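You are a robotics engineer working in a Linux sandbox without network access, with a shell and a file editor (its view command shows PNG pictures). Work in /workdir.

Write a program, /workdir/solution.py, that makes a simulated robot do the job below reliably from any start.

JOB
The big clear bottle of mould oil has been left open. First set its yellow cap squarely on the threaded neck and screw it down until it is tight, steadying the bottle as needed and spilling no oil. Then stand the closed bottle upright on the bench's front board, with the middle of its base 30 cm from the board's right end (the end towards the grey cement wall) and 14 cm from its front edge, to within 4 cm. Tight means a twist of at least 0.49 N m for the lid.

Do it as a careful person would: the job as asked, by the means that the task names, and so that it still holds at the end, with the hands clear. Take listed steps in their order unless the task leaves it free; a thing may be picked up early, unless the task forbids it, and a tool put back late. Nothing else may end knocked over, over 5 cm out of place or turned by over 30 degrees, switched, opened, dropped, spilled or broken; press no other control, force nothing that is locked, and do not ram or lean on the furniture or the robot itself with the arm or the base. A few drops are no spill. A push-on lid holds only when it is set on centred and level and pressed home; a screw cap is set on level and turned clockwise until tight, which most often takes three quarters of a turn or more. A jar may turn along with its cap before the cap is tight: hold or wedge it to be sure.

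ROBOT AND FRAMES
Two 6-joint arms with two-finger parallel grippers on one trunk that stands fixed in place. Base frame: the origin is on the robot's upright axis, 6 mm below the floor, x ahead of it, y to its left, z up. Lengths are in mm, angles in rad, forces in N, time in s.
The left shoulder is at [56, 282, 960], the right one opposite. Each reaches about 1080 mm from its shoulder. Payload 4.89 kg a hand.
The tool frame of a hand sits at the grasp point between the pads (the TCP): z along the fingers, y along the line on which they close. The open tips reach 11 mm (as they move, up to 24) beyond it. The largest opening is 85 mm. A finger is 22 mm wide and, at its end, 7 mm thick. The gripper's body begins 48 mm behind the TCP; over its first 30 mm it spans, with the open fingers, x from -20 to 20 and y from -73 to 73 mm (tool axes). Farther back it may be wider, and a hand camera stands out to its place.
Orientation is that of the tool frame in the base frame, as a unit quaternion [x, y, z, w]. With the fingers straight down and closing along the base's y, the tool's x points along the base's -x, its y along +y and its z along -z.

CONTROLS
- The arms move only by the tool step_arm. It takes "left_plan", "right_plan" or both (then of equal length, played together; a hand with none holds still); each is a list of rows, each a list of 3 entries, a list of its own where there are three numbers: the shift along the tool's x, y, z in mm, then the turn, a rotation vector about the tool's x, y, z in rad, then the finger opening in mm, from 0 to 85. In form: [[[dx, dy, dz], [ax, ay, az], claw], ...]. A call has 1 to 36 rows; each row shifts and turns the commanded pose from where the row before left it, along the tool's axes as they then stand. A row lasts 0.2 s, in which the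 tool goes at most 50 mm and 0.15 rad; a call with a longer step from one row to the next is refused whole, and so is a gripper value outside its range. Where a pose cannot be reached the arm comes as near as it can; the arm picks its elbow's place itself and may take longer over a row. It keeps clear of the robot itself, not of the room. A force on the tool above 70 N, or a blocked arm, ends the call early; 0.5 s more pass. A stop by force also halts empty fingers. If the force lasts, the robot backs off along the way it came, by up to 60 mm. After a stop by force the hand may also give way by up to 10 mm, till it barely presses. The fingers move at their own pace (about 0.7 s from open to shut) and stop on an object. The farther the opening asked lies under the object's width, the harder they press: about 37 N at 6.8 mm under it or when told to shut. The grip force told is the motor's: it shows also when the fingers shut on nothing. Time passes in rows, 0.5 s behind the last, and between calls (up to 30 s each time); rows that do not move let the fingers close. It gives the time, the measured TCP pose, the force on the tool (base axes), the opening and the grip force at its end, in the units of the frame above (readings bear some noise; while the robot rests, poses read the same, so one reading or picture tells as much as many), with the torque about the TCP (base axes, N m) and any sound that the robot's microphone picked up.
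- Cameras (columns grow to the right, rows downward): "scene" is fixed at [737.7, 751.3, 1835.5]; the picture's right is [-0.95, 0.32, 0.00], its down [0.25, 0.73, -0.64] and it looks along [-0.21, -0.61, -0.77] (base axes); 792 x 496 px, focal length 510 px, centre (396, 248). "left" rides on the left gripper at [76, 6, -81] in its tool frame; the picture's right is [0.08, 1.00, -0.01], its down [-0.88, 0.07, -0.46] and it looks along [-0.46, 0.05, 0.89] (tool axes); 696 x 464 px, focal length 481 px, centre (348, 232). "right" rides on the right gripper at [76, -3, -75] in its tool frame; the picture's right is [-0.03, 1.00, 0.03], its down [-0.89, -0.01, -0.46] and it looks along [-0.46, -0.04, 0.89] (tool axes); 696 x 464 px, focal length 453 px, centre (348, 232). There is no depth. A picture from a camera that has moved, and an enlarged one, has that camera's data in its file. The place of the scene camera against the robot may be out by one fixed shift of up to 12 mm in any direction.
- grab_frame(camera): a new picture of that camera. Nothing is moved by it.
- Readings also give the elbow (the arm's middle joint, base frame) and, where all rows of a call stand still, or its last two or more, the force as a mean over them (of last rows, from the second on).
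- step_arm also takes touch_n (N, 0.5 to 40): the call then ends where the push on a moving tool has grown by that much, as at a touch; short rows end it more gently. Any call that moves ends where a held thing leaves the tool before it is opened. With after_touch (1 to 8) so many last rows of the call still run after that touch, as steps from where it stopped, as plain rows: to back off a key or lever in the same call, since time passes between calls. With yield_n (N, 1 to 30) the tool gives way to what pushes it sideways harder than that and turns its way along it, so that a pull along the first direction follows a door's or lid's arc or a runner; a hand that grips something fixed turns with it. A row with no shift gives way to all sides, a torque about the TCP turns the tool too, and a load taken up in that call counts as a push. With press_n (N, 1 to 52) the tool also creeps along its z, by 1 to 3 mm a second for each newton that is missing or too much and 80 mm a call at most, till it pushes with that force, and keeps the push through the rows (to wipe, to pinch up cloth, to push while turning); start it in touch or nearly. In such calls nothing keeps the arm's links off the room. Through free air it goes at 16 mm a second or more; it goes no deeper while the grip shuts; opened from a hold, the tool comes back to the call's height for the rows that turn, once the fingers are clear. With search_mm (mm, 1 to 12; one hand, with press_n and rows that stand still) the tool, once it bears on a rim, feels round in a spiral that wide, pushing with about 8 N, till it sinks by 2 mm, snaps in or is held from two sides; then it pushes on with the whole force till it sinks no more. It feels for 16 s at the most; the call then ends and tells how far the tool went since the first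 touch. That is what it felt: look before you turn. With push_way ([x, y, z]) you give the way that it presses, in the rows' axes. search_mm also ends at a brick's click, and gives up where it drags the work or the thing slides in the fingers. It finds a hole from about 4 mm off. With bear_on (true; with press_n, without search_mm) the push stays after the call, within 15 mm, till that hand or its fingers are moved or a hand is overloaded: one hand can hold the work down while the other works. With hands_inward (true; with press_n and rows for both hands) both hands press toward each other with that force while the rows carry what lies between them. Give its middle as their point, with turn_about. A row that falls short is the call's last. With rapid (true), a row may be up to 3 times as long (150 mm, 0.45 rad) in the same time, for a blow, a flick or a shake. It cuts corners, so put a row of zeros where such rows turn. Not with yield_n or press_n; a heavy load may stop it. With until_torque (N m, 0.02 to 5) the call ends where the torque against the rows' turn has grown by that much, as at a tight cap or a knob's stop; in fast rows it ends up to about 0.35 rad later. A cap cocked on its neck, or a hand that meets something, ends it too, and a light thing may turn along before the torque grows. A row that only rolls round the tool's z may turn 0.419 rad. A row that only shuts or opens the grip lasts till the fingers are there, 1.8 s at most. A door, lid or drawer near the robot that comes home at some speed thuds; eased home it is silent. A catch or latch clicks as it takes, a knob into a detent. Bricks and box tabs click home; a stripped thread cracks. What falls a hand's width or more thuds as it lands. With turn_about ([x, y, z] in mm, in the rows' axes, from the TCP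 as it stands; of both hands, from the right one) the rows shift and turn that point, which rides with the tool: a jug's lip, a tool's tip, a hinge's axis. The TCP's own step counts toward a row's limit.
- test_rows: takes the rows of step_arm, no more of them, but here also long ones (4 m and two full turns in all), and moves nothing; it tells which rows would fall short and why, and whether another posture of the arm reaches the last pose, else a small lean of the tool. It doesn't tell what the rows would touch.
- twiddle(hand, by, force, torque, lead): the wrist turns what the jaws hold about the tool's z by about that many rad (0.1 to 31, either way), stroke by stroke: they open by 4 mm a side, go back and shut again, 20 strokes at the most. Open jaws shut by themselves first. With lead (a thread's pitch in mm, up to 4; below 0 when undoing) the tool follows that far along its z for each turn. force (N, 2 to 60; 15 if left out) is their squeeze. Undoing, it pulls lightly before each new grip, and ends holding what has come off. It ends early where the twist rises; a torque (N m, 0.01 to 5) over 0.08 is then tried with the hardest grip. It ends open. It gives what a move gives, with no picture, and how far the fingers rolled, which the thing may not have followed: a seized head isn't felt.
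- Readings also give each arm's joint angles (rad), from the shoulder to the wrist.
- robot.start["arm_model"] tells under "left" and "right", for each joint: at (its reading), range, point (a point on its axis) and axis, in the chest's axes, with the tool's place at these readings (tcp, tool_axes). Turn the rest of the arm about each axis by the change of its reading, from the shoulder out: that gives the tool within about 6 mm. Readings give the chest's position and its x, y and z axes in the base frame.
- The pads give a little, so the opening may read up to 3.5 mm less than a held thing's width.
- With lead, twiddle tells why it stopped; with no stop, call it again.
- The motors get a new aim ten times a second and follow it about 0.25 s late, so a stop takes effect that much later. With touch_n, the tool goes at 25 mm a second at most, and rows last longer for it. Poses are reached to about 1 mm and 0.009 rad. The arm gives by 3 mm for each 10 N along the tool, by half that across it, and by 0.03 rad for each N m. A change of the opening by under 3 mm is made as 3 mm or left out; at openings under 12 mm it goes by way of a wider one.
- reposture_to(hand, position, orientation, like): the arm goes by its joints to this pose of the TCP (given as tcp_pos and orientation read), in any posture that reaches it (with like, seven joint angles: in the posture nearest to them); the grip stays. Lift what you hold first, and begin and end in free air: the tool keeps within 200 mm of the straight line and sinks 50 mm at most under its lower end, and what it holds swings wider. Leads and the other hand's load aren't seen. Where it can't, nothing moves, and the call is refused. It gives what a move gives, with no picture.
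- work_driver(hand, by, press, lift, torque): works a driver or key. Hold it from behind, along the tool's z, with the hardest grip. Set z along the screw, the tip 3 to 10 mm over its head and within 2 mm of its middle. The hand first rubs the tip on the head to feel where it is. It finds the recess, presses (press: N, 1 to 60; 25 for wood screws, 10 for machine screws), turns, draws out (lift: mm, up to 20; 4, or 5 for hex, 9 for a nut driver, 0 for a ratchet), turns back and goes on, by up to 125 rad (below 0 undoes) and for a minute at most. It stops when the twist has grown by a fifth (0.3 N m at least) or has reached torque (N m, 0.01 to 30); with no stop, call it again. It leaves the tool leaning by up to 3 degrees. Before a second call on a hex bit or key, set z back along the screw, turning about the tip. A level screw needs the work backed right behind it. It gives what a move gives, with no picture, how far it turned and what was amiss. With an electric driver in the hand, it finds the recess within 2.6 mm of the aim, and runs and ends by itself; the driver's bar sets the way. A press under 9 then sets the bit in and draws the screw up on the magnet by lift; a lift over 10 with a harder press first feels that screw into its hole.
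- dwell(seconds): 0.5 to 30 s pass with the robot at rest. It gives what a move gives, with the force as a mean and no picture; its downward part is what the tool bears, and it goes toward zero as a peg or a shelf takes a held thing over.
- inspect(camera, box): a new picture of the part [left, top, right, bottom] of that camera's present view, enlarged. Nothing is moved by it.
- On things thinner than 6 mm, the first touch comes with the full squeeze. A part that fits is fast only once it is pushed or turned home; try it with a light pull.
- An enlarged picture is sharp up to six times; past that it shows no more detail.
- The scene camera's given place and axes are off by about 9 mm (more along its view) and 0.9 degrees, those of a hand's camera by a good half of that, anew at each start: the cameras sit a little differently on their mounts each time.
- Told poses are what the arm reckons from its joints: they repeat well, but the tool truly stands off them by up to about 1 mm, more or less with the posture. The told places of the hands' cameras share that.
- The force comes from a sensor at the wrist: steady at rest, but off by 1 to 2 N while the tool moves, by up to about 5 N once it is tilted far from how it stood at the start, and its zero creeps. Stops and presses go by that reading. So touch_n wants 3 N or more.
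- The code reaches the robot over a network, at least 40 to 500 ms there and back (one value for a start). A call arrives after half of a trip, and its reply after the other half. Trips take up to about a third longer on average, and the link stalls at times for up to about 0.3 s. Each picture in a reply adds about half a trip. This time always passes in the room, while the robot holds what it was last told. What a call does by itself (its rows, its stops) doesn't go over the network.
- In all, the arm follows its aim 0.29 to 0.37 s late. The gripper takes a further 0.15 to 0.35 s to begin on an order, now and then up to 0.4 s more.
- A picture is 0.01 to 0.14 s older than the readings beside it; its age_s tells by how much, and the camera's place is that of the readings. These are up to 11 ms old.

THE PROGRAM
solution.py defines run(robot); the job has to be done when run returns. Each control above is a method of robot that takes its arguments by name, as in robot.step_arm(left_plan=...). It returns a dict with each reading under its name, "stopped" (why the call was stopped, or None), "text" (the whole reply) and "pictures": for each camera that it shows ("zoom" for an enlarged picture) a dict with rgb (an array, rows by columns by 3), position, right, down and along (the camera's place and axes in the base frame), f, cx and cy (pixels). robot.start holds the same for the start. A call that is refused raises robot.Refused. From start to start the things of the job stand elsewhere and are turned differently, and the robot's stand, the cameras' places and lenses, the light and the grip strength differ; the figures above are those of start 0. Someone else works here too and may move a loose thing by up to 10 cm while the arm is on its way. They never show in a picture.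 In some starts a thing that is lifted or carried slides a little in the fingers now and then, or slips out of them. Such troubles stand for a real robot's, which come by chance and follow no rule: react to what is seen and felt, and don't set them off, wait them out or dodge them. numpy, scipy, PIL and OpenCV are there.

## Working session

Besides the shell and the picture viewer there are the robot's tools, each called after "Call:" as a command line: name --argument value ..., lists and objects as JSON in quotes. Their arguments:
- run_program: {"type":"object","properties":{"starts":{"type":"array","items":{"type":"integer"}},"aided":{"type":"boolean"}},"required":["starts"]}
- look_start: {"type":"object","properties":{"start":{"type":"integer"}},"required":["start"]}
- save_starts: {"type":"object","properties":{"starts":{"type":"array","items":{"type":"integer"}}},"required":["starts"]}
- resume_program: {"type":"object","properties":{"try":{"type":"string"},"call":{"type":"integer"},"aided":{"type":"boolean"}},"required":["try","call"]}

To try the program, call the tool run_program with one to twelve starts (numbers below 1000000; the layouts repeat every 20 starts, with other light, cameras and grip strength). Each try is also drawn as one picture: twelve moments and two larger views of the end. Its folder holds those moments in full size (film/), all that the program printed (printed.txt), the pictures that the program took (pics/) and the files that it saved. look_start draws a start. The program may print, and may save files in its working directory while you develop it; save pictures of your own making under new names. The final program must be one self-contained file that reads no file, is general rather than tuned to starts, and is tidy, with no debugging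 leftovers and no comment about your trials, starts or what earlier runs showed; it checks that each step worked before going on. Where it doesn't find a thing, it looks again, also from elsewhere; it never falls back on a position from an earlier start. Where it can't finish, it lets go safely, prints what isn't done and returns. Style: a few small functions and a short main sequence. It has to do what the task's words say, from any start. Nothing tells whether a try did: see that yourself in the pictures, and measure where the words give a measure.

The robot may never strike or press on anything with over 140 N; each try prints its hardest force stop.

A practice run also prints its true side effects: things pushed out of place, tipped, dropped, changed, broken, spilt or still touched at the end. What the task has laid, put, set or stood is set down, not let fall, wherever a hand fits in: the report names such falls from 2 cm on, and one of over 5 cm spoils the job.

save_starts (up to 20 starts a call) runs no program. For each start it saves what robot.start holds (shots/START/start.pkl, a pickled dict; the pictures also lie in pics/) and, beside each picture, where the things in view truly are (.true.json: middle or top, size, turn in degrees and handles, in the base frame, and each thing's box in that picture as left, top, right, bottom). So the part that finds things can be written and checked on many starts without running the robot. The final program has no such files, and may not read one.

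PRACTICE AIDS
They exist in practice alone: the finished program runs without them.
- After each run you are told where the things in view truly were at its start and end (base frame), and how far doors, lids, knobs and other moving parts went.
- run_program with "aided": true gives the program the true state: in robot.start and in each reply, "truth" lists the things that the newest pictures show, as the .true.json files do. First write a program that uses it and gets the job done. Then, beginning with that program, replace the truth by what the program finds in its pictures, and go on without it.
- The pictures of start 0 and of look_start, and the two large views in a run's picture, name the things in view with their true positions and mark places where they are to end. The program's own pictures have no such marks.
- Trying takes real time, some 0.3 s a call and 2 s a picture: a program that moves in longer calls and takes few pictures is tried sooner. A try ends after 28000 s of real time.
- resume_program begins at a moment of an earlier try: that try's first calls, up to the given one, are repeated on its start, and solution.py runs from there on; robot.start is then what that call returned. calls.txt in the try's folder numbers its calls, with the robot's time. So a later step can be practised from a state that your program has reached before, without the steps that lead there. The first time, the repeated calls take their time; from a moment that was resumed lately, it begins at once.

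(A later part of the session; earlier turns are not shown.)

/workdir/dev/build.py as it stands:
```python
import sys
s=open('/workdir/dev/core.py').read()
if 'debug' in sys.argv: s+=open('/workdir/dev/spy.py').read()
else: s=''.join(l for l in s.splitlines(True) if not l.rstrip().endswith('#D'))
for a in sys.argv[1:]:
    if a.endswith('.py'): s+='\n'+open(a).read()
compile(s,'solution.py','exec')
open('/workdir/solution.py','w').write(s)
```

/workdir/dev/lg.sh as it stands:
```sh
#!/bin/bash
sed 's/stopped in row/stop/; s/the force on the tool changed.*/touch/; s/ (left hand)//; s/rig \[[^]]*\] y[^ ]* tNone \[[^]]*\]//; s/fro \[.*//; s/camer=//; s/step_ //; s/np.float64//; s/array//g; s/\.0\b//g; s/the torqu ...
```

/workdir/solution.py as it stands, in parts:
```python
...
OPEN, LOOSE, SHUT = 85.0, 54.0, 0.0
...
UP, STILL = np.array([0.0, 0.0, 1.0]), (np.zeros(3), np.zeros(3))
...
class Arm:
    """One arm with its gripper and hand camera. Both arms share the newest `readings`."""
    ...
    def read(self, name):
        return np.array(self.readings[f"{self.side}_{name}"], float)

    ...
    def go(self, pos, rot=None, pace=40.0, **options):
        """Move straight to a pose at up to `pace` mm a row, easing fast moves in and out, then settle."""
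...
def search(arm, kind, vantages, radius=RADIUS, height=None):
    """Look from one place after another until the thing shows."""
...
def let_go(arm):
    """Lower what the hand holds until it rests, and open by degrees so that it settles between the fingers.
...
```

Call:
resume_program --try "025_start2019" --call 53 --aided true

```text
start 2019: the program ran to its end; ended at 717 s after 222 calls; force stops 1, the hardest at 70 N; side effects: none; picture: runs/049_start2019/film.png
truly, at the start (base frame, mm): oil bottle middle [541.0, 522.0, 924.0], turned -65.0 degrees; right of the front board top [697.0, -368.0, 774.0], turned -85.0 degrees
truly, at the end (base frame, mm): oil bottle middle [699.0, -335.0, 924.0], turned -138.0 degrees; right of the front board top [697.0, -368.0, 774.0], turned -85.0 degrees; lid middle [699.0, -335.0, 1067.0], turned -85.0 degrees
The cap is tight and the bottle stands at its place.
```

```bash
cd /workdir && for r in 048 049; do python3 dev/sm.py $r; grep -o "lid \[[^]]*\] y[^ ]* t[0-9]*\|FETCH\|LYING\|UPTURNED\|SEAT\|RETRY\|left the tool\|heard: [a-z]*" runs/${r}_*/log.txt | uniq | tr '\n' ';' | cut -c1-600; echo; done; python3 dev/build.py && cp solution.py dev/final_v4.py && awk 'length>120' solution.py; wc -l solution.py; grep -n "note(\|truth\|Spy\|#D\|open(" solution.py; diff dev/final_v3.py solution.py
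```

```text
5009: seat  tw  RETRYx1 FETCHx9 LYINGx1 UPTURNEDx1 left the toolx1 heardx1 out of reachx24 goalerr 926 maxtilt 0 lid ('828,310,787.0', '0') |  the cap could not be laid open side down.
FETCH;lid [682,126,787.0] y43.0 t180;UPTURNED;lid [681,121,797.0] y90.0 t90;LYING;lid [715,121,787.0] y98.0 t0;heard: thud;left the tool;lid [828,310,787.0] y98.0 t0;RETRY;FETCH;

2019: seat 1.,-10.7 lip [ 0.1  0.  21.5] tw 0.81 load 3.2 low [-0.7, -2.7] FETCHx1 LYINGx1 out of reachx6 goalerr 3 maxtilt 0 lid ('699,-335,1067.0', '0') | The cap is tight and t
lid [616,352,794.0] y-90.0 t90;FETCH;lid [633,458,794.0] y90.0 t90;lid [638,458,794.0] y93.0 t90;LYING;lid [618,361,784.0] y63.0 t0;lid [651,1,1149.0] y61.0 t0;SEAT;lid [650,1,1149.0] y61.0 t0;SEAT;lid [650,0,1067.0] y-64.0 t0;lid [649,0,1067.0] y-86.0 t0;lid [653,-38,1067.0] y-86.0 t0;lid [657,-38,1067.0] y-85.0 t0;lid [699,-335,1067.0] y-85.0 t0;

684 solution.py
589c589,593
<     """Lower what the hand holds until it rests, or raise fingers that are shut on nothing; then open."""
---
>     """Lower what the hand holds until it rests, and open by degrees so that it settles between the fingers.
> 
>     Fingers that are shut on nothing are raised before they open.
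>     """
>     width = float(arm.read("grip_width"))
592c596,598
<     elif arm.read("grip_width") < 10:
---
>         for gap in 4, 12, 26:
>             arm.grip(min(width + gap, OPEN))
>     elif width < 10:
```

```bash
cd /workdir && bash dev/lg.sh 049_start2019 200 | sed -n '/FETCH/,$p' | head -75
```

```text
   # FETCH
21 l t180.3 n23 [617.1,281.8,1160.6] z[-0.    0.82] q-1.02 F[-2.4,-1.6,0.3] T-0.27 w84.8/0.1  
22 l t184.3 n16 [617.9,281.8,840.8] z[-0.    0.82] q-1.02 F[-2.1,-1.1,0.1] T-0.2 w84.8/0.2  
23 l t189.5 n22 [618.2,343.5,797.8] z[0.   0.82] q-1.17 F[-2.4,-1.4,0.1] T-0.25 w84.8/0 touch=5 
24 l t191.9 n3 [618.2,343.5,797.3] z[0.   0.82] q-1.17 F[-2.1,-1.3,0.2] T-0.21 w20.4/37  
25 l t194.3 n8 [618.3,343.5,827.8] z[-0.    0.82] q-1.16 F[-2.4,-1.1,-0.3] T-0.27 w20.4/37  
26 l t195.9 n4 [618.3,343.6,834.8] z[-0.    0.82] q-1.16 F[-2.2,-1.1,-0.2] T-0.26 w20.4/37.1  
27 l t198.9 n11 [629.5,150.4,835.2] z[0.   0.82] q-0.80 F[-2.3,-0.8,0.2] T-0.25 w20.4/36.6  
28 l t206.9 n36 [630.2,151,799.3] z[0.   0.82] q-0.80 F[-2.4,-1.3,0.2] T-0.26 w20.4/36.9 touch=4 
29 l t208.4 n36 [630.2,150.9,797.5] z[0.   0.82] q-0.80 F[-2.6,-1.2,1.2] T-0.27 w20.4/36.8 touch=4 stop 4: touch
30 l t210 n3 [630.2,150.9,797.5] z[0.   0.82] q-0.80 F[-2.4,-1.1,0.6] T-0.25 w24.4/0  
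31 l t211.6 n3 [630.2,150.9,797.5] z[0.   0.82] q-0.80 F[-2.4,-1.2,0.6] T-0.25 w32.4/0  
32 l t213.4 n3 [630.2,150.9,797.5] z[0.   0.82] q-0.80 F[-2.7,-1.1,0.8] T-0.28 w46.4/0  
33 l t215.4 n3 [630.2,150.9,797.5] z[0.   0.82] q-0.80 F[-2.5,-1.1,0.6] T-0.26 w85.2/0.1  
34 l t218.2 n10 [630,151,857.1] z[-0.    0.82] q-0.80 F[-2.5,-1.4,0.1] T-0.31 w85.2/0.1  
35 l t222 n15 [631,152,1160.6] z[-0.    0.82] q-0.81 F[-2.1,-1.3,0.2] T-0.23 w85.2/0  
36 l t227.4 n23 [536.4,90.4,1160.4] z[0. 0.] q0.36 F[-0.1,-0.1,0] T0 w85.2/0.2  
37 grab_ left oil [541,522,924] y-65 t0 [774,1074] 
   # cands [('cap', ([629.6, 450.2, 797.1]), ([-0.8,  0.4, -0.4]), (0.8))]
38 l t234.5 n20 [539.9,521.2,1160.1] z[0.01 0.  ] q-0.48 F[0.1,-0.2,0.1] T0.01 w85.2/0.1  
39 grab_ left oil [541,522,924] y-65 t0 [774,1074]  lid [633,458,794] y90 t90 [766,821]
   # cands [('ring', ([ 540.9,  521.4, 1050. ]), '', (0.98))]
40 l t239.7 n20 [540,521.2,1077.2] z[ 0.   -0.01] q-0.48 F[0,0.1,0.3] T0.03 w85.2/0.1 touch=5 
41 l t241.9 n3 [540,521.3,1076.3] z[-0. -0.] q-0.48 F[0.1,0.8,-0.1] T0.02 w34.4/37  
42 l t244.1 n7 [539.9,521.5,1093.2] z[-0.01 -0.  ] q-0.48 F[0.1,0.3,-3.6] T0 w34.4/37.1 touch=6 
   # load 3.7
43 l t247.3 n12 [548.8,478.5,1092.1] z[0.01 0.  ] q-0.39 F[0.4,-0.1,-3.3] T0.01 w34.4/37 touch=6 
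   # load 3.4
44 l t250.7 n13 [558.4,434,1091.6] z[-0.    0.01] q-0.30 F[-0.4,0.2,-2.9] T0.02 w34/37 touch=6 
   # load 3
45 l t253.9 n12 [566.4,391,1092.6] z[ 0.   -0.01] q-0.21 F[0,0,-3.4] T0 w34/36.4 touch=6 
   # load 3.5
46 l t257.1 n12 [575.3,347.4,1092.3] z[-0.01 -0.  ] q-0.12 F[0.4,0.3,-3.3] T0 w33.6/37.2 touch=6 
   # load 3.4
47 l t260.3 n12 [583.8,304.6,1092.2] z[0.01 0.  ] q-0.03 F[0.1,0.4,-3.3] T0.03 w33.6/36.1 touch=6 
   # load 3.4
48 l t263.7 n13 [594.1,260.4,1092] z[-0. -0.] q0.04 F[-0.2,0.5,-3.1] T0.01 w33.6/37 touch=6 
   # load 3.2
49 l t266.9 n12 [603.5,217.2,1092.1] z[0.   0.01] q0.13 F[0,0.4,-3.3] T0.02 w33.6/37.4 touch=6 
   # load 3.4
50 l t270.1 n12 [611.7,173.7,1092] z[-0. -0.] q0.20 F[-0.1,0.2,-3.2] T0.01 w33.2/36.8 touch=6 
   # load 3.3000000000000003
51 l t273.3 n12 [620.6,131.4,1092.1] z[-0. -0.] q0.26 F[0.3,-0.1,-3.1] T0.01 w33.2/36.2 touch=6 
   # load 3.2
52 l t276.7 n13 [629.6,86.2,1091.8] z[ 0.   -0.01] q0.33 F[-0.1,0.2,-3.4] T0.01 w33.2/36.4 touch=6 
   # load 3.5
53 l t279.9 n12 [638.5,43.3,1091.8] z[-0. -0.] q0.38 F[-0.2,0.2,-3.1] T0.01 w33.2/36.9 touch=6 
   # load 3.2
54 l t283.1 n12 [647.4,0.1,1092.6] z[0.   0.01] q0.44 F[0.1,0.4,-3.4] T0.01 w33.2/36.8 touch=6 
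   # load 3.5
55 l t287.4 n36 [648,-0.1,1078.1] z[0.   0.01] q0.44 F[-0.1,-0.2,-2.7] T0.01 w33.2/36.9 touch=4 stop 18: touch
56 l t289 n3 [648.1,-0.2,1078.1] z[0.   0.01] q0.44 F[0.2,0.2,0] T0.01 w36.8/0.1  
57 l t290.8 n3 [648.1,-0.2,1078.1] z[0.   0.01] q0.44 F[-0.1,0.1,0] T0 w44.8/0  
58 l t292.6 n3 [648.1,-0.2,1078.1] z[0.   0.01] q0.44 F[-0.2,0.1,-0.3] T0.01 w58.8/0  
59 l t294.6 n3 [648.1,-0.2,1078.1] z[0.   0.01] q0.44 F[0,-0.1,-0.2] T0 w84.8/0  
60 l t296.8 n7 [647.8,-0.1,1160.3] z[-0.  0.] q0.43 F[0,-0.2,-0.4] T-0.01 w84.8/0  
61 grab_ left oil [651,1,924] y-75 t0 [774,1074] 
   # cands [('ring', ([ 650.4,    1. , 1050.2]), '', (0.98))]
62 l t302.4 n21 [634.5,462.3,1160.3] z[-0.  0.] q-0.31 F[0,-0.2,0.1] T0 w84.8/0  
63 l t306 n14 [635.6,461.7,892] z[ 0.   -0.01] q-0.31 F[-0.1,-0.2,0.3] T0.02 w84.8/0  
64 grab_ left oil [651,1,924] y-75 t0 [774,1074]  lid [638,458,794] y93 t90 [767,820] 
   # cands [('cap', ([637.4, 457.4, 792.9]), ([ 1. ,  0.1, -0. ]), (0.84))]
   # LYING [ 1.    0.07 -0.01]
65 l t309.5 n4 [637.7,457.3,891.7] z[-0.    0.01] q-0.23 F[-0.3,-0.3,-0.4] T0.01 w84.8/0  
66 l t311.1 n4 [637.7,457.4,881.3] z[ 0.   -0.01] q-0.23 F[-0.1,0,0.1] T0.01 w84.8/0.1  
67 l t316.5 n23 [637.2,457.4,805.1] z[-0.  0.] q-0.23 F[0.1,-0.4,0.2] T0.02 w84.8/0.1 touch=5 
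68 l t318.9 n3 [637.2,457.4,805.1] z[-0.  0.] q-0.23 F[0,-0.1,0] T0.01 w39.6/36.4  
69 l t321.3 n8 [637.6,457.5,835.3] z[-0. -0.] q-0.23 F[-0.3,0.1,-0.7] T-0.01 w39.6/36.8  
70 l t324.5 n12 [619.4,361.1,836.4] z[-0.71  0.  ] q-0.07 F[-0.3,0.2,-1.9] T0.03 w39.6/35.8  
71 l t332.3 n36 [619.1,360.6,803.8] z[-0.71  0.  ] q-0.07 F[-0.7,0.1,-0.9] T0.05 w39.6/36.1 touch=4 stop 36: touch
72 l t334.1 n3 [619.1,360.6,803.8] z[-0.71 -0.  ] q-0.07 F[-0.5,0.2,-1.4] T0.04 w43.6/0.1  
73 l t335.7 n3 [619.1,360.6,803.8] z[-0.71 -0.  ] q-0.07 F[-0.5,0.1,-1.3] T0.04 w51.6/0  
74 l t337.5 n3 [619.1,360.6,803.8] z[-0.71 -0.  ] q-0.07 F[-0.7,0.2,-1.2] T0.05 w65.6/0.1  
75 l t339.3 n3 [619.1,360.6,803.8] z[-0.71  0.  ] q-0.07 F[-0.8,0.2,-1.4] T0.04 w85.2/0  
76 l t342.1 n10 [618.8,360.7,863.7] z[-0.71  0.  ] q-0.07 F[-0.6,-0.2,-2] T-0.02 w85.2/0.1  
```

```bash
cd /workdir && bash dev/lg.sh 048_start5009 230 | grep -B6 -A32 "left the tool" | head -48
```

```text
   # calib [-3.7 -3.  -3.1  0.   2.  -3.7] [715.4 121.  785.8  19.9] [0.2  0.27 0.24 0.3  0.32 0.27 0.36 0.49 0.49]
92 l t399.4 n3 [715.5,121.1,799.7] z[-0.01 -0.01] q0.24 F[-0.3,-0.9,-0.9] T0 w39.2/44.4  
93 l t401.4 n5 [715.3,121.3,824] z[-0.    0.01] q0.24 F[0.9,-0.8,-1] T-0.02 w39.2/43.9  
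94 l t404.2 n9 [746.2,191.9,825] z[0. 0.] q0.14 F[0.7,-1,-1.2] T0 w39.2/44.4  
95 l t407.3 n10 [746.6,192.9,909] z[-0.   -0.01] q0.12 F[0.2,-0.7,-1.3] T-0.02 w39.2/44.2  
96 l t410.9 n13 [754.1,312.8,910.6] z[0.01 0.  ] q-0.04 F[0.2,-0.6,-1.1] T-0.01 w39.2/43.5  
97 l t413.2 n22 [753.7,312.7,987.8] z[0. 0.] q-0.04 F[0.4,-0.8,-1.1] T0 w20.3/2  heard: thud | stop 8: the held thing left the tool; the commanded pose is now the measured one
98 l t416.2 n10 [753.3,312.7,1158.7] z[0. 0.] q-0.04 F[0,-0.6,-1.3] T-0.03 w0/34.9  
99 l t419.2 n10 [719.6,482.7,1162.3] z[-0.   -0.01] q-0.30 F[-0.1,-0.5,-0.9] T-0.01 w0/34.9  
100 l t421.8 n3 [719.5,482.7,1162.2] z[-0.   -0.01] q-0.30 F[-0.1,-0.3,-1] T0 w84.8/0  
101 grab_ left oil [718,483,926] y178 t0 [777,1075]  lid [828,310,787] y98 t0 [777,797]
   # cands []
   # cands [('ring', ([ 718.3,  482.6, 1052.3]), '', (0.94))]
   # RETRY CAP
102 l t424.3 n3 [719.5,482.7,1162.2] z[-0.   -0.01] q-0.30 F[0.3,-0.5,-0.7] T0 w84.8/0.1  
103 l t429.1 n19 [579.7,107.9,1157.5] z[-0.  0.] q0.32 F[0.5,-0.3,-0.8] T-0.01 w84.8/0.1  
104 grab_ left oil [718,483,926] y178 t0 [777,1075] 
   # cands [('cap', ([832.7, 312.2, 779.1]), '', (0.83))]
   # FETCH
105 l t433.5 n23 [721.9,182.7,1155.8] z[-0.19  0.52] q-0.46 F[0.8,-0.6,-1.5] T0.03 w84.8/0  left hand out of reach,approached as far as the arm can: row 12 (row 12: joint 3 at its end (1 is at the shou
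106 l t437.8 n16 [830,236.4,843.5] z[0.   0.82] q-1.07 F[2.2,-1,-1.8] T0.25 w84.8/0.1  
107 l t441.4 n23 [829.5,271.3,819] z[0.   0.82] q-1.14 F[1,-0.2,-0.3] T0.24 w84.8/0 touch=5 stop 14: touch
108 l t444.1 n3 [829.2,270.6,818] z[0.   0.82] q-1.13 F[2,-0.3,-2.6] T0.21 w0/24.2  
109 l t446.9 n9 [829.3,270.4,837.9] z[0.   0.82] q-1.13 F[2.2,-1,-2.7] T0.22 w0/25  
110 l t449.5 n3 [829.4,270.5,838] z[-0.01  0.82] q-1.12 F[2.4,-1.3,-1.9] T0.26 w85.1/0  
111 l t452.5 n10 [829.2,270.5,898] z[0.   0.82] q-1.14 F[1.9,-0.9,-2.1] T0.2 w85.1/0  
112 l t455.5 n13 [827.3,270.1,1140.2] z[0.01 0.82] q-1.13 F[1.7,-1.2,-2.3] T0.18 w85.1/0.1  left hand out of reach,approached as far as the arm can: row 9 (row 9: joint 3 at its end (1 is at the should
113 l t457.3 n23 [809.9,261.3,1140.1] z[-0.03  0.79] q-1.02 F[2.2,-0.4,-2.4] T0.22 w85.1/0  left hand out of reach,approached as far as the arm can: row 4 (row 4: joint 3 at its end (1 is at the should
114 l t462.7 n22 [579.9,107.2,1160.4] z[ 0. -0.] q0.32 F[-0.2,-0.6,-0.6] T-0.01 w85.1/0  
115 grab_ left oil [718,483,926] y178 t0 [777,1075] 
   # cands [('cap', ([831.6, 311.8, 780.5]), '', (0.84))]
   # FETCH
116 l t466.9 n23 [717.8,179.9,1158.4] z[-0.2  0.5] q-0.44 F[0.7,-0.1,-1.3] T0.05 w85.1/0.1  left hand out of reach,approached as far as the arm can: row 11 (row 11: joint 3 at its end (1 is at the shou
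117 l t471.1 n16 [829.5,236.6,842.8] z[-0.    0.82] q-1.06 F[1.3,-0.8,-1.7] T0.13 w85.1/0.1  
118 l t474.8 n23 [830,271.9,818.8] z[-0.    0.82] q-1.12 F[1.4,-0.1,-0.4] T0.27 w85.1/0.1 touch=5 stop 14: touch
119 l t477.6 n3 [829.9,270.9,818.2] z[-0.    0.82] q-1.13 F[1.9,-1.1,-2.1] T0.22 w0/36  
120 l t480.4 n9 [829.9,271,837.5] z[-0.    0.82] q-1.13 F[1.9,-1.1,-2.8] T0.21 w0/35.9  
121 l t483 n3 [829.9,271,837.5] z[-0.    0.82] q-1.13 F[2,-1,-2.5] T0.23 w85.1/0.2  
122 l t486 n10 [830.4,271.3,897.4] z[-0.    0.82] q-1.13 F[2,-0.8,-2.6] T0.23 w85.1/0  
```

```bash
cd /workdir && grep -n "stopped" runs/049_start2019/log.txt | grep -v "as much as was asked" | cut -c1-330; n=$(grep -n "stopped" runs/049_start2019/log.txt | grep -v "as much as was asked" | head -1 | cut -d: -f1); bash dev/lg.sh 049_start2019 190 | sed -n '/SEAT/,$p' | head -70; cat runs/049_start2019/printed.txt
```

```text
255:189 step_ r t638.8 n12 [654.9,-40,1099.9] z[0. 0.] q0.38 F[-0.7,0.2,0.5] T-0.02 w40.8/0.1 touch=6 stopped in row 11 (right hand): the force on the tool passed its limit at 70 N (the readings are from after th
   # SEAT [0 0] lip [ 0.2  0.  21.6] at [-0.8 -0.2  1. ]
112 l t432.1 n9 [649.9,0.5,1105.5] z[0. 0.] q0.43 F[0.1,0.5,-0.4] T0 w39.6/36.3  
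113 l t434.1 n6 [650,0.4,1160.1] z[ 0.   -0.01] q0.43 F[-0.2,-0.3,-0.9] T0 w39.6/36  
114 grab_ left oil [651,1,924] y-75 t0 [774,1074]  lid [650,1,1149] y61 t0 [1138,1159]
   # cands [('ring', ([ 650.4,    0.8, 1052.6]), '', (0.97))]
   # lean [-0.3  1. ] 0.94 0.94 [ -0.1   0.3 -11.7]
   # cands [('cap', ([ 649.9,    0.7, 1148.4]), '', (0.94))]
115 l t438.4 n14 [650.5,1.3,1106.6] z[0.01 0.  ] q0.43 F[0.2,-0.1,0.3] T0.01 w39.6/36.7 touch=3 
   # hover [ 0.1  0.5 12.2]
116 l t440.8 n8 [650.6,1.4,1097.7] z[-0.01  0.  ] q0.43 F[-0.2,-0.1,0] T0.02 w39.6/35.9 touch=3 
   # hover [-0.   0.6  3.3]
117 l t444.7 n25 [650.5,1.4,1083.7] z[-0.01  0.  ] q0.43 F[-0.5,0.3,0.8] T0.03 w39.6/35.2 touch=3 stop 16: touch
   # SEAT [0 0] lip [ 0.1  0.  21.5] at [ -0.1   0.6 -10.7]
118 l t450.7 n26 [650.3,0.5,1081.6] z[ 0. -0.] q-2.90 F[1.7,-1.2,8.5] T0.03 w39.6/36.2 press=8 until=0.3 
119 l t452.3 n4 [650.3,0.4,1081.6] z[ 0. -0.] q-2.90 F[1.4,-1.6,5.6] T0.03 w39.6/36.1  
120 l t454.5 n3 [650.4,0.4,1081.6] z[ 0. -0.] q-2.90 F[-0.3,0,0.1] T0.01 w54.4/0  
121 l t459.9 n23 [650.2,1.2,1079.4] z[-0.01 -0.  ] q2.80 F[-0.2,-0.2,-0.1] T0 w54.4/0.1  
122 l t461.5 n4 [650.1,1.1,1079.5] z[0. 0.] q2.80 F[0,-0.1,-0.3] T0 w54.4/0.1 touch=5 
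123 l t463.3 n3 [649.9,0.9,1079.5] z[-0.  0.] q2.80 F[-0.4,-0.3,-0.4] T0.03 w39.6/35.7  
124 l t471.1 n35 [650.9,0.4,1076.9] z[0.01 0.  ] q-2.89 F[0.9,-1.2,8.7] T0.14 w39.6/35.5 press=8 until=0.3 
125 l t472.7 n4 [650.8,0.7,1076.9] z[0.01 0.  ] q-2.90 F[0.5,-0.8,3.8] T0.02 w39.6/36.7  
126 l t474.5 n3 [650.3,1.2,1074.4] z[-0.01 -0.  ] q-2.91 F[0,-0.4,0] T0 w54.4/0  
127 l t479.9 n23 [650.4,1.3,1074.1] z[-0.01  0.  ] q2.81 F[0.3,-0.3,0.1] T-0.01 w54.4/0  
128 l t481.7 n5 [650.3,-0.2,1079.4] z[0. 0.] q2.81 F[-0.3,-0.3,-0.4] T-0.01 w54.4/0.1 touch=5 
129 l t483.5 n3 [650.5,0,1079.6] z[0. 0.] q2.81 F[0.5,0.2,-0.2] T-0.01 w39.2/36.3  
130 l t491.3 n35 [650,0.2,1079.4] z[0. 0.] q-2.89 F[-0.3,-0.2,7.4] T0.15 w39.2/36.6 press=8 until=0.3 
131 l t492.9 n4 [650,0.3,1079.4] z[-0.  0.] q-2.89 F[0,0,5.9] T0.1 w39.2/36.5  
132 l t495.5 n3 [649.9,0.3,1079.3] z[-0.  0.] q-2.90 F[0,0.2,-0.2] T0.01 w85.2/0.2  
133 l t497.7 n7 [650.1,0.4,1157.5] z[ 0.   -0.01] q-2.90 F[0,0.2,-0.6] T-0.01 w85.2/0  
134 l t499.7 n35 [649.7,-1.8,1158.5] z[0. 0.] q-3.06 F[-0.1,-0.1,-0.4] T0.01 w85.2/0  left hand out of reach,approached as far as the arm can: row 6 (row 6: joint 6 at its end (1 is at the s
135 l t501.3 n33 [647.6,-4.3,1158.4] z[0.   0.01] q-3.06 F[-0.3,-0.1,-0.1] T0 w85.2/0.1  left hand out of reach,approached as far as the arm can: row 4 (row 4: joint 6 at its end (1 is at th
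136 grab_ left oil [650,0,924] y-133 t0 [774,1074]  lid [650,0,1067] y-64 t0 [1057,1078]
   # cands [('closed', ([ 650.6,   -0.1, 1053.5]), '', (0.93))]
   # PROUD 0.9
137 l t503.4 n33 [646.2,-8,1158.4] z[0.01 0.02] q-3.06 F[-0.2,0,0.5] T0 w85.2/0  left hand out of reach,approached as far as the arm can: row 4 (row 4: joint 6 at its end (1 is at the should
138 l t504.9 n33 [644.9,-11.5,1158.5] z[0.02 0.03] q-3.06 F[-0.1,-0.2,-0.2] T0.01 w85.2/0.1  left hand out of reach,approached as far as the arm can: row 4 (row 4: joint 6 at its end (1 is a
139 grab_ left oil [650,0,924] y-133 t0 [774,1074]  lid [650,0,1067] y-64 t0 [1057,1078]
   # cands [('closed', ([ 650.4,   -0.3, 1053.2]), '', (0.94))]
140 l t507 n33 [642.7,-13.8,1158.8] z[0.02 0.03] q-3.06 F[-0.2,0.2,-0.2] T-0.01 w85.2/0.1  left hand out of reach,approached as far as the arm can: row 4 (row 4: joint 6 at its end (1 is at 
141 l t508.6 n33 [641.6,-17.3,1158.4] z[0.02 0.05] q-3.06 F[0.3,-0.1,-0.1] T0.01 w85.2/0.1  left hand out of reach,approached as far as the arm can: row 4 (row 4: joint 6 at its end (1 is at
142 grab_ left oil [650,0,924] y-133 t0 [774,1074]  lid [650,0,1067] y-64 t0 [1057,1078]
   # cands [('closed', ([ 650.3,   -0.2, 1053.2]), '', (0.97))]
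143 l t516.9 n35 [641.4,-17.5,1158.7] z[-0.  0.] q-0.14 F[0.2,0,-0.1] T0 w85.2/0.1  
144 l t521.7 n20 [649.9,-0.5,1079.1] z[ 0. -0.] q-0.17 F[0,-0.1,0.3] T0.02 w85.2/0.1 touch=5 
145 l t524.1 n3 [649.9,-0.3,1079.1] z[ 0. -0.] q-0.17 F[0.2,0.3,0.4] T0 w39.2/37  
146 r t529.1 n21 [560.2,-90.4,1160.1] z[0.66 0.67] q-0.28 F[1,-1.5,1.1] T0.19 w85.2/0  
147 r t531.1 n6 [559.8,-90.7,1084.5] z[0.66 0.67] q-0.28 F[1.3,-0.7,1.9] T0.18 w85.2/0  
148 r t537.9 n30 [646.4,-4.1,1039.8] z[0.66 0.67] q-0.19 F[1.3,-1,1.6] T0.18 w85.2/0.1 touch=8 
149 r t540.7 n3 [645.7,-3.8,1049.1] z[0.66 0.67] q-0.19 F[1.4,-0.9,21.1] T0.55 w56.4/35.4  
150 l t542.7 n6 [649.7,-0.6,1079] z[ 0.01 -0.  ] q-0.21 F[1.2,-0.8,-0.1] T0.23 w39.2/37.1  
151 l t544.7 n6 [649.6,-0.6,1079.1] z[ 0. -0.] q-0.26 F[1.5,-0.9,-0.1] T0.31 w39.2/36.7  
152 l t546.7 n6 [649.5,-1.3,1079] z[ 0.   -0.01] q-0.31 F[-0.6,-2.9,0.2] T0.42 w39.2/37.7  
153 l t548.7 n6 [649.5,-1.3,1079] z[ 0.   -0.01] q-0.36 F[0.1,-3.3,0] T0.44 w39.2/36.7  
154 l t550.7 n6 [649.5,-1.3,1079] z[-0.   -0.01] q-0.40 F[0.9,-3.8,-0.2] T0.45 w39.2/36.5  
155 l t552.7 n6 [649.4,-1.4,1078.9] z[-0.   -0.01] q-0.45 F[0.6,-4,0] T0.62 w39.2/37.2  
156 l t554.8 n6 [649.2,-1.4,1078.9] z[-0.   -0.01] q-0.50 F[0.4,-4.3,-0.3] T0.68 w38.8/37.2  
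157 l t556.8 n6 [648.8,-1.3,1079] z[-0.01 -0.  ] q-0.55 F[1.1,-4,0] T0.54 w39.2/37.1  
158 l t558.8 n6 [648.3,-1.3,1079] z[-0.   -0.01] q-0.59 F[0,-6.4,0.1] T0.81 w38.8/36.7  
   # TWIST 0.81
159 r t561.7 n3 [644.9,-2.8,1054] z[0.69 0.66] q-0.18 F[1.3,-1,1.7] T0.16 w85.2/0.1  
160 r t564.1 n8 [564.1,-93.6,1075.1] z[0.64 0.67] q-0.30 F[1.4,-0.6,1.2] T0.14 w85.2/0  
161 l t565.5 n36 [649.2,-0.5,1079.1] z[-0. -0.] q-0.61 F[-0.5,-0.1,0] T-0.01 w38.8/36.5 touch=4 stop 4: touch
162 l t567.3 n3 [649.1,-0.5,1079.1] z[-0. -0.] q-0.61 F[0.4,0,0] T0 w43.2/0.1  
163 l t569.1 n3 [649.1,-0.6,1079.1] z[-0. -0.] q-0.61 F[0.1,0.1,-0.2] T0.01 w51.2/0  
164 l t570.9 n3 [649.1,-0.6,1079.1] z[-0. -0.] q-0.61 F[-0.1,0,0.2] T0 w65.2/0  
165 l t572.9 n3 [649.1,-0.6,1079.1] z[-0. -0.] q-0.61 F[0,-0.1,-0.1] T-0.01 w85.2/0.1  
166 l t575.1 n7 [649.5,-0.4,1160.3] z[ 0. -0.] q-0.59 F[0,0.3,-0.8] T0.01 w85.2/0  
167 l t580.3 n22 [428.5,430,1280.3] z[ 0. -0.] q-0.40 F[0.2,-0.3,0] T0.01 w85.2/0.1  
168 r t582.5 n7 [563.8,-94.2,1160.5] z[0.66 0.67] q-0.28 F[1.4,-1.2,0.8] T0.18 w85.2/0.1  
169 r t587.1 n19 [650.1,0,1162.6] z[0. 0.] q0.43 F[-0.3,0.7,-0.6] T-0.01 w85.2/0.1  
The cap is tight and the bottle stands at its place.
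```

```bash
cd /workdir && sed -n 246,285p runs/049_start2019/log.txt | sed 's/the force on the tool changed.*/touch/; s/step_ //' | cut -c1-200; grep -l "passed its limit" runs/0[1-4]*/log.txt; echo; grep -h -B3 -A2 "left the tool" runs/0{18,20,23,24,29}_*/log.txt | grep -A3 -B3 "touch=6.*left the tool" | sed 's/step_ //; s/stopped in row/stop/' | cut -c1-150 | head -50
```

```text
183 grab_ camer=right oil [649,0,924.0] y-139.0 t0 [774,1074.0] rig [697,-368,774.0] y-85.0 tNone [392,235.0]
   # corner [ 697.31 -334.07  770.28] 0.99438125
184 r t626.4 n25 [651.2,-1.6,1161.8] z[ 0. -0.] q0.43 F[-0.1,0,-0.2] T-0.02 w85.2/0.0  
185 grab_ camer=right oil [649,0,924.0] y-139.0 t0 [774,1074.0] rig [697,-368,774.0] y-85.0 tNone [392,235.0] lid [649,0,1067.0] y-86.0 t0 [1057,1077.0]
   # cands [('closed', array([ 648.9,   -0. , 1052.4]), '', np.float64(0.94))]
186 r t631.6 n20 [650.1,-0.2,1080.2] z[ 0. -0.] q0.44 F[0.1,0.2,-0.5] T-0.01 w85.2/0.0 touch=5 
187 r t633.8 n3 [650.1,0,1080.3] z[ 0. -0.] q0.44 F[0.2,1,-0.1] T-0.01 w39.6/36.6  
188 r t636.0 n7 [650.1,-0,1095.6] z[-0.01  0.  ] q0.44 F[-0.1,0.7,-4.0] T-0.03 w39.6/36.9 touch=6 
   # load 3.8
189 r t638.8 n12 [654.9,-40,1099.9] z[0. 0.] q0.38 F[-0.7,0.2,0.5] T-0.02 w40.8/0.1 touch=6 stopped in row 11 (right hand): the force on the tool passed its limit at 70 N (the readings are from after 
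   # load -0.7
190 r t640.6 n3 [655,-40.1,1099.7] z[0.   0.01] q0.38 F[-0.3,0.3,0.0] T-0.02 w84.8/0.2  
191 r t642.6 n6 [654.8,-39.8,1159.8] z[-0. -0.] q0.38 F[0.2,0,-0.4] T-0.03 w84.8/0.1  
192 grab_ camer=right oil [653,-38,924.0] y-138.0 t0 [774,1074.0] rig [697,-368,774.0] y-85.0 tNone [392,235.0] lid [653,-38,1067.0] y-86.0 t0 [1057,1077.0]
   # cands [('closed', array([ 653.3,  -38.3, 1052. ]), '', np.float64(0.93))]
193 r t647.8 n20 [653.5,-38.3,1080.4] z[-0. -0.] q0.39 F[-0.4,0.9,0.2] T-0.01 w84.8/0.2 touch=5 
194 r t650.2 n3 [653.5,-38.1,1080.5] z[-0. -0.] q0.39 F[0.1,1.5,0.5] T-0.01 w39.6/37.3  
195 r t652.4 n7 [653.2,-38.2,1097.6] z[ 0.01 -0.  ] q0.39 F[0.5,1.6,2.3] T0.0 w39.6/37.0 touch=6 
   # load -2.6999999999999997
196 r t653.9 n36 [653.3,-38,1097.6] z[ 0.01 -0.  ] q0.39 F[0.4,1,-1.9] T-0.01 w39.6/36.7 touch=4 stopped in row 4 (right hand): touch
197 r t655.9 n3 [653.3,-38,1097.6] z[ 0.01 -0.  ] q0.39 F[0.4,0.6,-0.3] T-0.03 w44.4/0.1  
198 r t657.8 n3 [653.3,-38,1097.6] z[ 0.01 -0.  ] q0.39 F[0.5,0.8,-0.1] T-0.03 w52.4/0.0  
199 r t659.5 n3 [653.3,-38,1097.7] z[ 0.01 -0.  ] q0.39 F[0.1,0.5,-0.1] T-0.03 w66.4/0.1  
200 r t661.5 n3 [653.3,-38,1097.7] z[ 0.01 -0.  ] q0.39 F[0.3,0.5,-0.2] T-0.02 w85.2/0.0  
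201 r t663.6 n6 [653,-38.8,1159.7] z[0. 0.] q0.38 F[-0.1,0.4,-0.1] T-0.02 w85.2/0.1  
202 r t665.2 n4 [653.8,-37.8,1163.0] z[-0. -0.] q0.38 F[0,-0.1,-0.5] T-0.03 w85.2/0.2  
203 grab_ camer=right oil [657,-38,924.0] y-138.0 t0 [774,1074.0] rig [697,-368,774.0] y-85.0 tNone [392,235.0] lid [657,-38,1067.0] y-85.0 t0 [1057,1077.0]
   # cands [('closed', array([ 657.5,  -38.2, 1052.2]), '', np.float64(0.94))]
204 r t670.4 n20 [656.6,-37.8,1079.6] z[-0. -0.] q0.38 F[-0.7,0.3,0.2] T0.0 w85.2/0.1 touch=5 
205 r t672.6 n3 [656.6,-38,1079.7] z[-0. -0.] q0.38 F[-0.5,0,-0.2] T-0.01 w39.6/36.4  
206 r t674.8 n7 [656.7,-37.8,1095.6] z[0. 0.] q0.38 F[-0.2,0.2,-3.3] T-0.03 w39.6/36.1 touch=6 
   # load 2.8
207 r t678.0 n12 [662.5,-80.1,1095.2] z[0. 0.] q0.31 F[0,0.8,-2.9] T-0.02 w39.6/36.1 touch=6 
   # load 2.4
208 r t681.2 n12 [667.9,-122.4,1096.5] z[-0. -0.] q0.25 F[0,0.9,-3.4] T-0.02 w39.6/37.0 touch=6 
   # load 2.9
209 r t684.4 n12 [673.9,-164.9,1096.0] z[ 0.   -0.01] q0.19 F[0.2,0.3,-3.7] T-0.02 w39.6/35.9 touch=6 
   # load 3.2
210 r t687.6 n12 [679.3,-207,1094.8] z[-0.    0.01] q0.12 F[0,0.7,-3.6] T-0.03 w39.6/36.4 touch=6 
   # load 3.1
runs/016_start54/log.txt
runs/049_start2019/log.txt
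```

```bash
cd /workdir && grep -B4 -A3 "passed its limit" runs/016_start54/log.txt | sed 's/step_ //' | cut -c1-215; grep -h "start = arm.pos\|LIFT" runs/01[3-8]_*/solution.py | sort | uniq -c; python3 - <<'E'
import glob,re
for f in sorted(glob.glob('/workdir/runs/0[1-4]*/log.txt')):
    if int(f.split('/')[3][:3])<18: continue
    L=open(f).read().split('\n');o=[]
    for i,l in enumerate(L):
        if '# load' in l and (float(l.split()[-1])<1.5 or 'stopped' in L[i-1]):
            m=re.search(r' n(\d+) .* F\[.*,(.*?)\] T\S+ w(\S+)',L[i-1])
            o.append(f"n{m[1]} Fz{m[2]} w{m[3]}"+(' LEFT' if 'left the tool' in L[i-1] else ' LIMIT' if 'limit' in L[i-1] else ' touch' if 'stopped' in L[i-1] else ''))
    if o: print(f.split('/')[3],' | '.join(o))
E
```

```text
51 l t128.1 n6 [575.7,366.9,1028.9] z[0. 0.] q-0.16 F[0,-1,0.3] T0.0 w85.2/0.0  
52 grab_ camer=left oil [685,460,967.0] y121.0 t0 [822,1112.0] rig [573,-462,822.0] y-94.0 tNone [408,245.0] lid [642,360,841.0] y124.0 t90 [815,868.0] fro [826,188,838.0] y-94.0 t0 [822,855.0]
   # cands [('cap', array([649.8, 358.8, 821.1]), np.float64(0.55))]
53 l t131.2 n6 [645.6,359.4,1029.3] z[0.   0.01] q-0.13 F[-2,-1.9,2.2] T0.06 w85.2/0.1  
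54 l t132.6 n7 [645.3,359.9,1010.5] z[-0.  0.] q-0.13 F[-0.6,-0.6,0.3] T-0.01 w85.2/0.1  stopped in row 3 (left hand): the force on the tool passed its limit at 70 N (the readings are from after the 
55 r t134.0 n3 [490.3,-539.7,1266.9] z[0. 0.] q-0.58 F[0.7,0,0.0] T0.0 w85.2/0.0  
56 l t135.5 n3 [645.8,360.3,1010.4] z[-0.  0.] q-0.13 F[-0.4,-0.3,-0.6] T0.0 w85.2/0.0  
     57     start = arm.pos + 16 * UP
021_start12 n12 Fz9.0 w0.0/22.8 touch
023_start1011 n12 Fz-1.8 w40.1/29.4 touch
024_start1004 n12 Fz-0.7 w39.2/38.6 touch
024_start1011 n12 Fz-1.9 w39.4/28.2 touch | n12 Fz-1.8 w39.4/28.9
024_start73 n12 Fz-0.4 w38.2/34.1 touch
024_start74 n12 Fz9.4 w0.0/16.0 touch | n7 Fz7.9 w0.0/23.6 touch
024_start76 n7 Fz0.2 w41.2/34.3
028_start2019 n12 Fz-2.2 w39.6/36.5 touch
029_start2014 n12 Fz-2.3 w38.0/27.4
029_start3005 n12 Fz12.2 w0.0/26.7 touch | n12 Fz-0.6 w38.1/36.8 touch
029_start3006 n12 Fz-0.6 w37.5/43.5 touch
029_start3007 n12 Fz-2.8 w40.0/37.8 touch
049_start2019 n12 Fz0.5 w40.8/0.1 LIMIT | n7 Fz2.3 w39.6/37.0
```

```bash
cd /workdir && grep -n " 633.8 \| 631.6 " runs/049_start2019/calls.txt; for r in 029_start3005 024_start74 021_start12; do grep -B40 "touch=6.*stopped" runs/$r/log.txt | grep -B1 -A0 " n7 .*touch=6\|w0.0/.*touch=6" | grep -v "^--\|#" | cut -c1-110 | head -5; echo; done; cat > dev/x_haul.py <<'E'
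def run(robot):
    readings = dict(robot.start)
    side = "right" if readings["right_grip_width"] < 50 else "left"
    arm = Arm(robot, side, readings); arm.claw = SHUT
    def show(tag):
        g = robot.grab_frame(camera=side)
        print(tag, arm.pos, arm.read("ft_force"), arm.read("grip_width"), str(readings["stopped"])[28:80], [(t['name'][:3], t.get('centre'), t.get('tilt')) for t in g.get("truth", []) if t['name'][:3] == "oil"])
    unloaded = arm.read("ft_force")[2]
    start = arm.pos + LIFT_T * UP; target = start + [10, -340, 0]
    for point in np.linspace(start, target, 9):
        stopped = arm.go(point, pace=5, touch_n=6)
        if stopped or unloaded - arm.read("ft_force")[2] < 1.5:
            break
    show("hauled"); let_go(arm); show("open")
E
python3 dev/build.py dev/x_haul.py; echo "LIFT_T=16" >> solution.py
```

```text
239:239 631.6 s step_arm
240:240 633.8 s step_arm
128 step_ r t348.1 n3 [628.6,-2.2,1088.7] z[-0.  0.] q0.44 F[-0.2,-0.3,0.8] T0.03 w38.1/36.9  
129 step_ r t350.3 n7 [628.8,-2.1,1104.0] z[-0.  0.] q0.44 F[-0.4,0.5,-2.8] T0.0 w38.1/36.9 touch=6 
131 step_ r t355.0 n12 [625,-53.5,1112.7] z[0. 0.] q0.37 F[0.2,2.3,12.2] T-0.03 w0.0/26.7 touch=6 stopped in r
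137 step_ r t368.3 n3 [624.4,-53.6,1088.2] z[-0.  0.] q0.37 F[-0.5,1.1,1.2] T0.01 w38.1/36.2  
138 step_ r t370.5 n7 [624.5,-53.6,1103.8] z[-0.  0.] q0.37 F[-0.8,0.4,-2.7] T-0.03 w38.1/37.3 touch=6 

131 step_ r t346.1 n3 [596.3,-1.4,1119.7] z[0. 0.] q0.46 F[0.1,-0.3,-0.2] T0.02 w37.6/32.4  
132 step_ r t348.4 n7 [596.1,-1.4,1135.2] z[0. 0.] q0.46 F[-0.2,-0.5,-2.7] T0.0 w37.6/32.6 touch=6 
134 step_ r t353.0 n12 [592.8,-53.1,1142.1] z[0. 0.] q0.39 F[0,1.4,9.4] T0.0 w0.0/16.0 touch=6 stopped in row 
141 step_ r t367.4 n3 [592.9,-53,1119.8] z[ 0.   -0.01] q0.40 F[-0.3,0.2,0.3] T0.01 w37.6/33.4  
142 step_ r t369.4 n7 [593.2,-53.2,1141.5] z[0. 0.] q0.39 F[-0.1,-1.9,7.9] T0.01 w0.0/23.6 touch=6 stopped in 

226 step_ r t517.7 n3 [577.8,1.6,1104.1] z[0.   0.01] q0.48 F[0.3,-0.2,0.4] T0.01 w38.0/32.6  
227 step_ r t519.8 n7 [578,1.8,1119.2] z[ 0. -0.] q0.48 F[-0.1,0.4,-3.0] T0.0 w38.0/33.3 touch=6 
228 step_ r t522.2 n12 [580.3,-31.1,1125.9] z[0.01 0.  ] q0.43 F[0,2.4,9.0] T0.01 w0.0/22.8 touch=6 stopped in
```

Call:
resume_program --try "049_start2019" --call 240 --aided true

```text
start 2019: the program ran to its end; ended at 656 s after 5 calls; force stops 0; side effects: none; picture: runs/050_start2019/film.png
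truly, at the start (base frame, mm): oil bottle middle [541.0, 522.0, 924.0], turned -65.0 degrees; right of the front board top [697.0, -368.0, 774.0], turned -85.0 degrees
truly, at the end (base frame, mm): 
hauled [ 620.5  -28.  1110.7] [ 0.   0.5 -0.4] 0.0  []
open [ 620.7  -28.2 1129.6] [ 0.2  0.8 -0.3] 85.2  []
```

```bash
cd /workdir && python3 dev/build.py dev/x_haul.py; echo "LIFT_T=23" >> solution.py
```

```text
(no output)
```

Call:
resume_program --try "049_start2019" --call 240 --aided true

```text
start 2019: the program ran to its end; ended at 656 s after 5 calls; force stops 0; side effects: none; picture: runs/051_start2019/film.png
truly, at the start (base frame, mm): oil bottle middle [541.0, 522.0, 924.0], turned -65.0 degrees; right of the front board top [697.0, -368.0, 774.0], turned -85.0 degrees
truly, at the end (base frame, mm): 
hauled [ 620.4  -28.2 1117.1] [ 0.   0.6 -0.3] 0.0  []
open [ 620.5  -28.1 1137. ] [ 0.   0.4 -0.4] 85.2  []
```

Call:
resume_program --try "029_start3005" --call 128 --aided true

```text
start 3005: the program ran to its end; ended at 359 s after 6 calls; force stops 0; side effects: none; picture: runs/052_start3005/film.png
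truly, at the start (base frame, mm): oil bottle middle [652.0, 428.0, 937.0], turned -119.0 degrees; right of the front board top [587.0, -511.0, 792.0], turned -96.0 degrees
truly, at the end (base frame, mm): oil bottle middle [628.0, -47.0, 937.0], turned -172.0 degrees; right of the front board top [587.0, -511.0, 792.0], turned -96.0 degrees; lid middle [628.0, -47.0, 1076.0], turned 151.0 degrees; front cornice mould middle [856.0, 118.0, 808.0], turned -96.0 degrees
hauled [ 630.3  -44.5 1112.8] [-0.4  0.7  0.5] 0.0 d): the held thing left the tool; the commanded pose [('oil', [628.0, -47.0, 937.0], 0)]
open [ 630.1  -44.5 1132.1] [-0.6  0.5  0. ] 85.1  [('oil', [628.0, -47.0, 937.0], 0)]
```

Call:
resume_program --try "024_start74" --call 131 --aided true

```text
start 74: the program ran to its end; ended at 354 s after 5 calls; force stops 0; side effects: none; picture: runs/053_start74/film.png
truly, at the start (base frame, mm): oil bottle middle [661.0, 452.0, 967.0], turned 121.0 degrees; right of the front board top [573.0, -462.0, 822.0], turned -94.0 degrees
truly, at the end (base frame, mm): oil bottle middle [595.0, -46.0, 967.0], turned 111.0 degrees; right of the front board top [573.0, -462.0, 822.0], turned -94.0 degrees; lid middle [595.0, -46.0, 1105.0], turned 154.0 degrees; front cornice mould middle [826.0, 188.0, 838.0], turned -94.0 degrees
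hauled [ 596.9  -43.7 1142.6] [0.  0.1 0.2] 27.0 d): the held thing left the tool; the commanded pose [('oil', [595.0, -46.0, 967.0], 0)]
open [ 597.   -43.9 1142.7] [-0.1 -0.2  0.1] 85.1  [('oil', [595.0, -46.0, 967.0], 0)]
```

Call:
resume_program --try "033_start5006" --call 78 --aided true

```text
start 5006: the program ran to its end; ended at 268 s after 16 calls; force stops 0; side effects: the hand isn't clear of oil bottle/cap; picture: runs/054_start5006/film.png
truly, at the start (base frame, mm): oil bottle middle [662.0, 469.0, 926.0], turned -117.0 degrees; right of the front board top [676.0, -361.0, 785.0], turned -87.0 degrees
truly, at the end (base frame, mm): oil bottle middle [668.0, 109.0, 926.0], turned -172.0 degrees; right of the front board top [676.0, -361.0, 785.0], turned -87.0 degrees; lid middle [668.0, 109.0, 1062.0], turned -127.0 degrees; front cornice mould middle [841.0, 284.0, 801.0], turned -87.0 degrees
hauled [ 668.6  128.2 1096.5] [-0.2  0.3 -2.8] 37.7  [('oil', [667.0, 121.0, 934.0], 3)]
open [ 668.9  127.9 1091.4] [0.  0.  0.1] 85.3  [('oil', [668.0, 109.0, 926.0], 0)]
```

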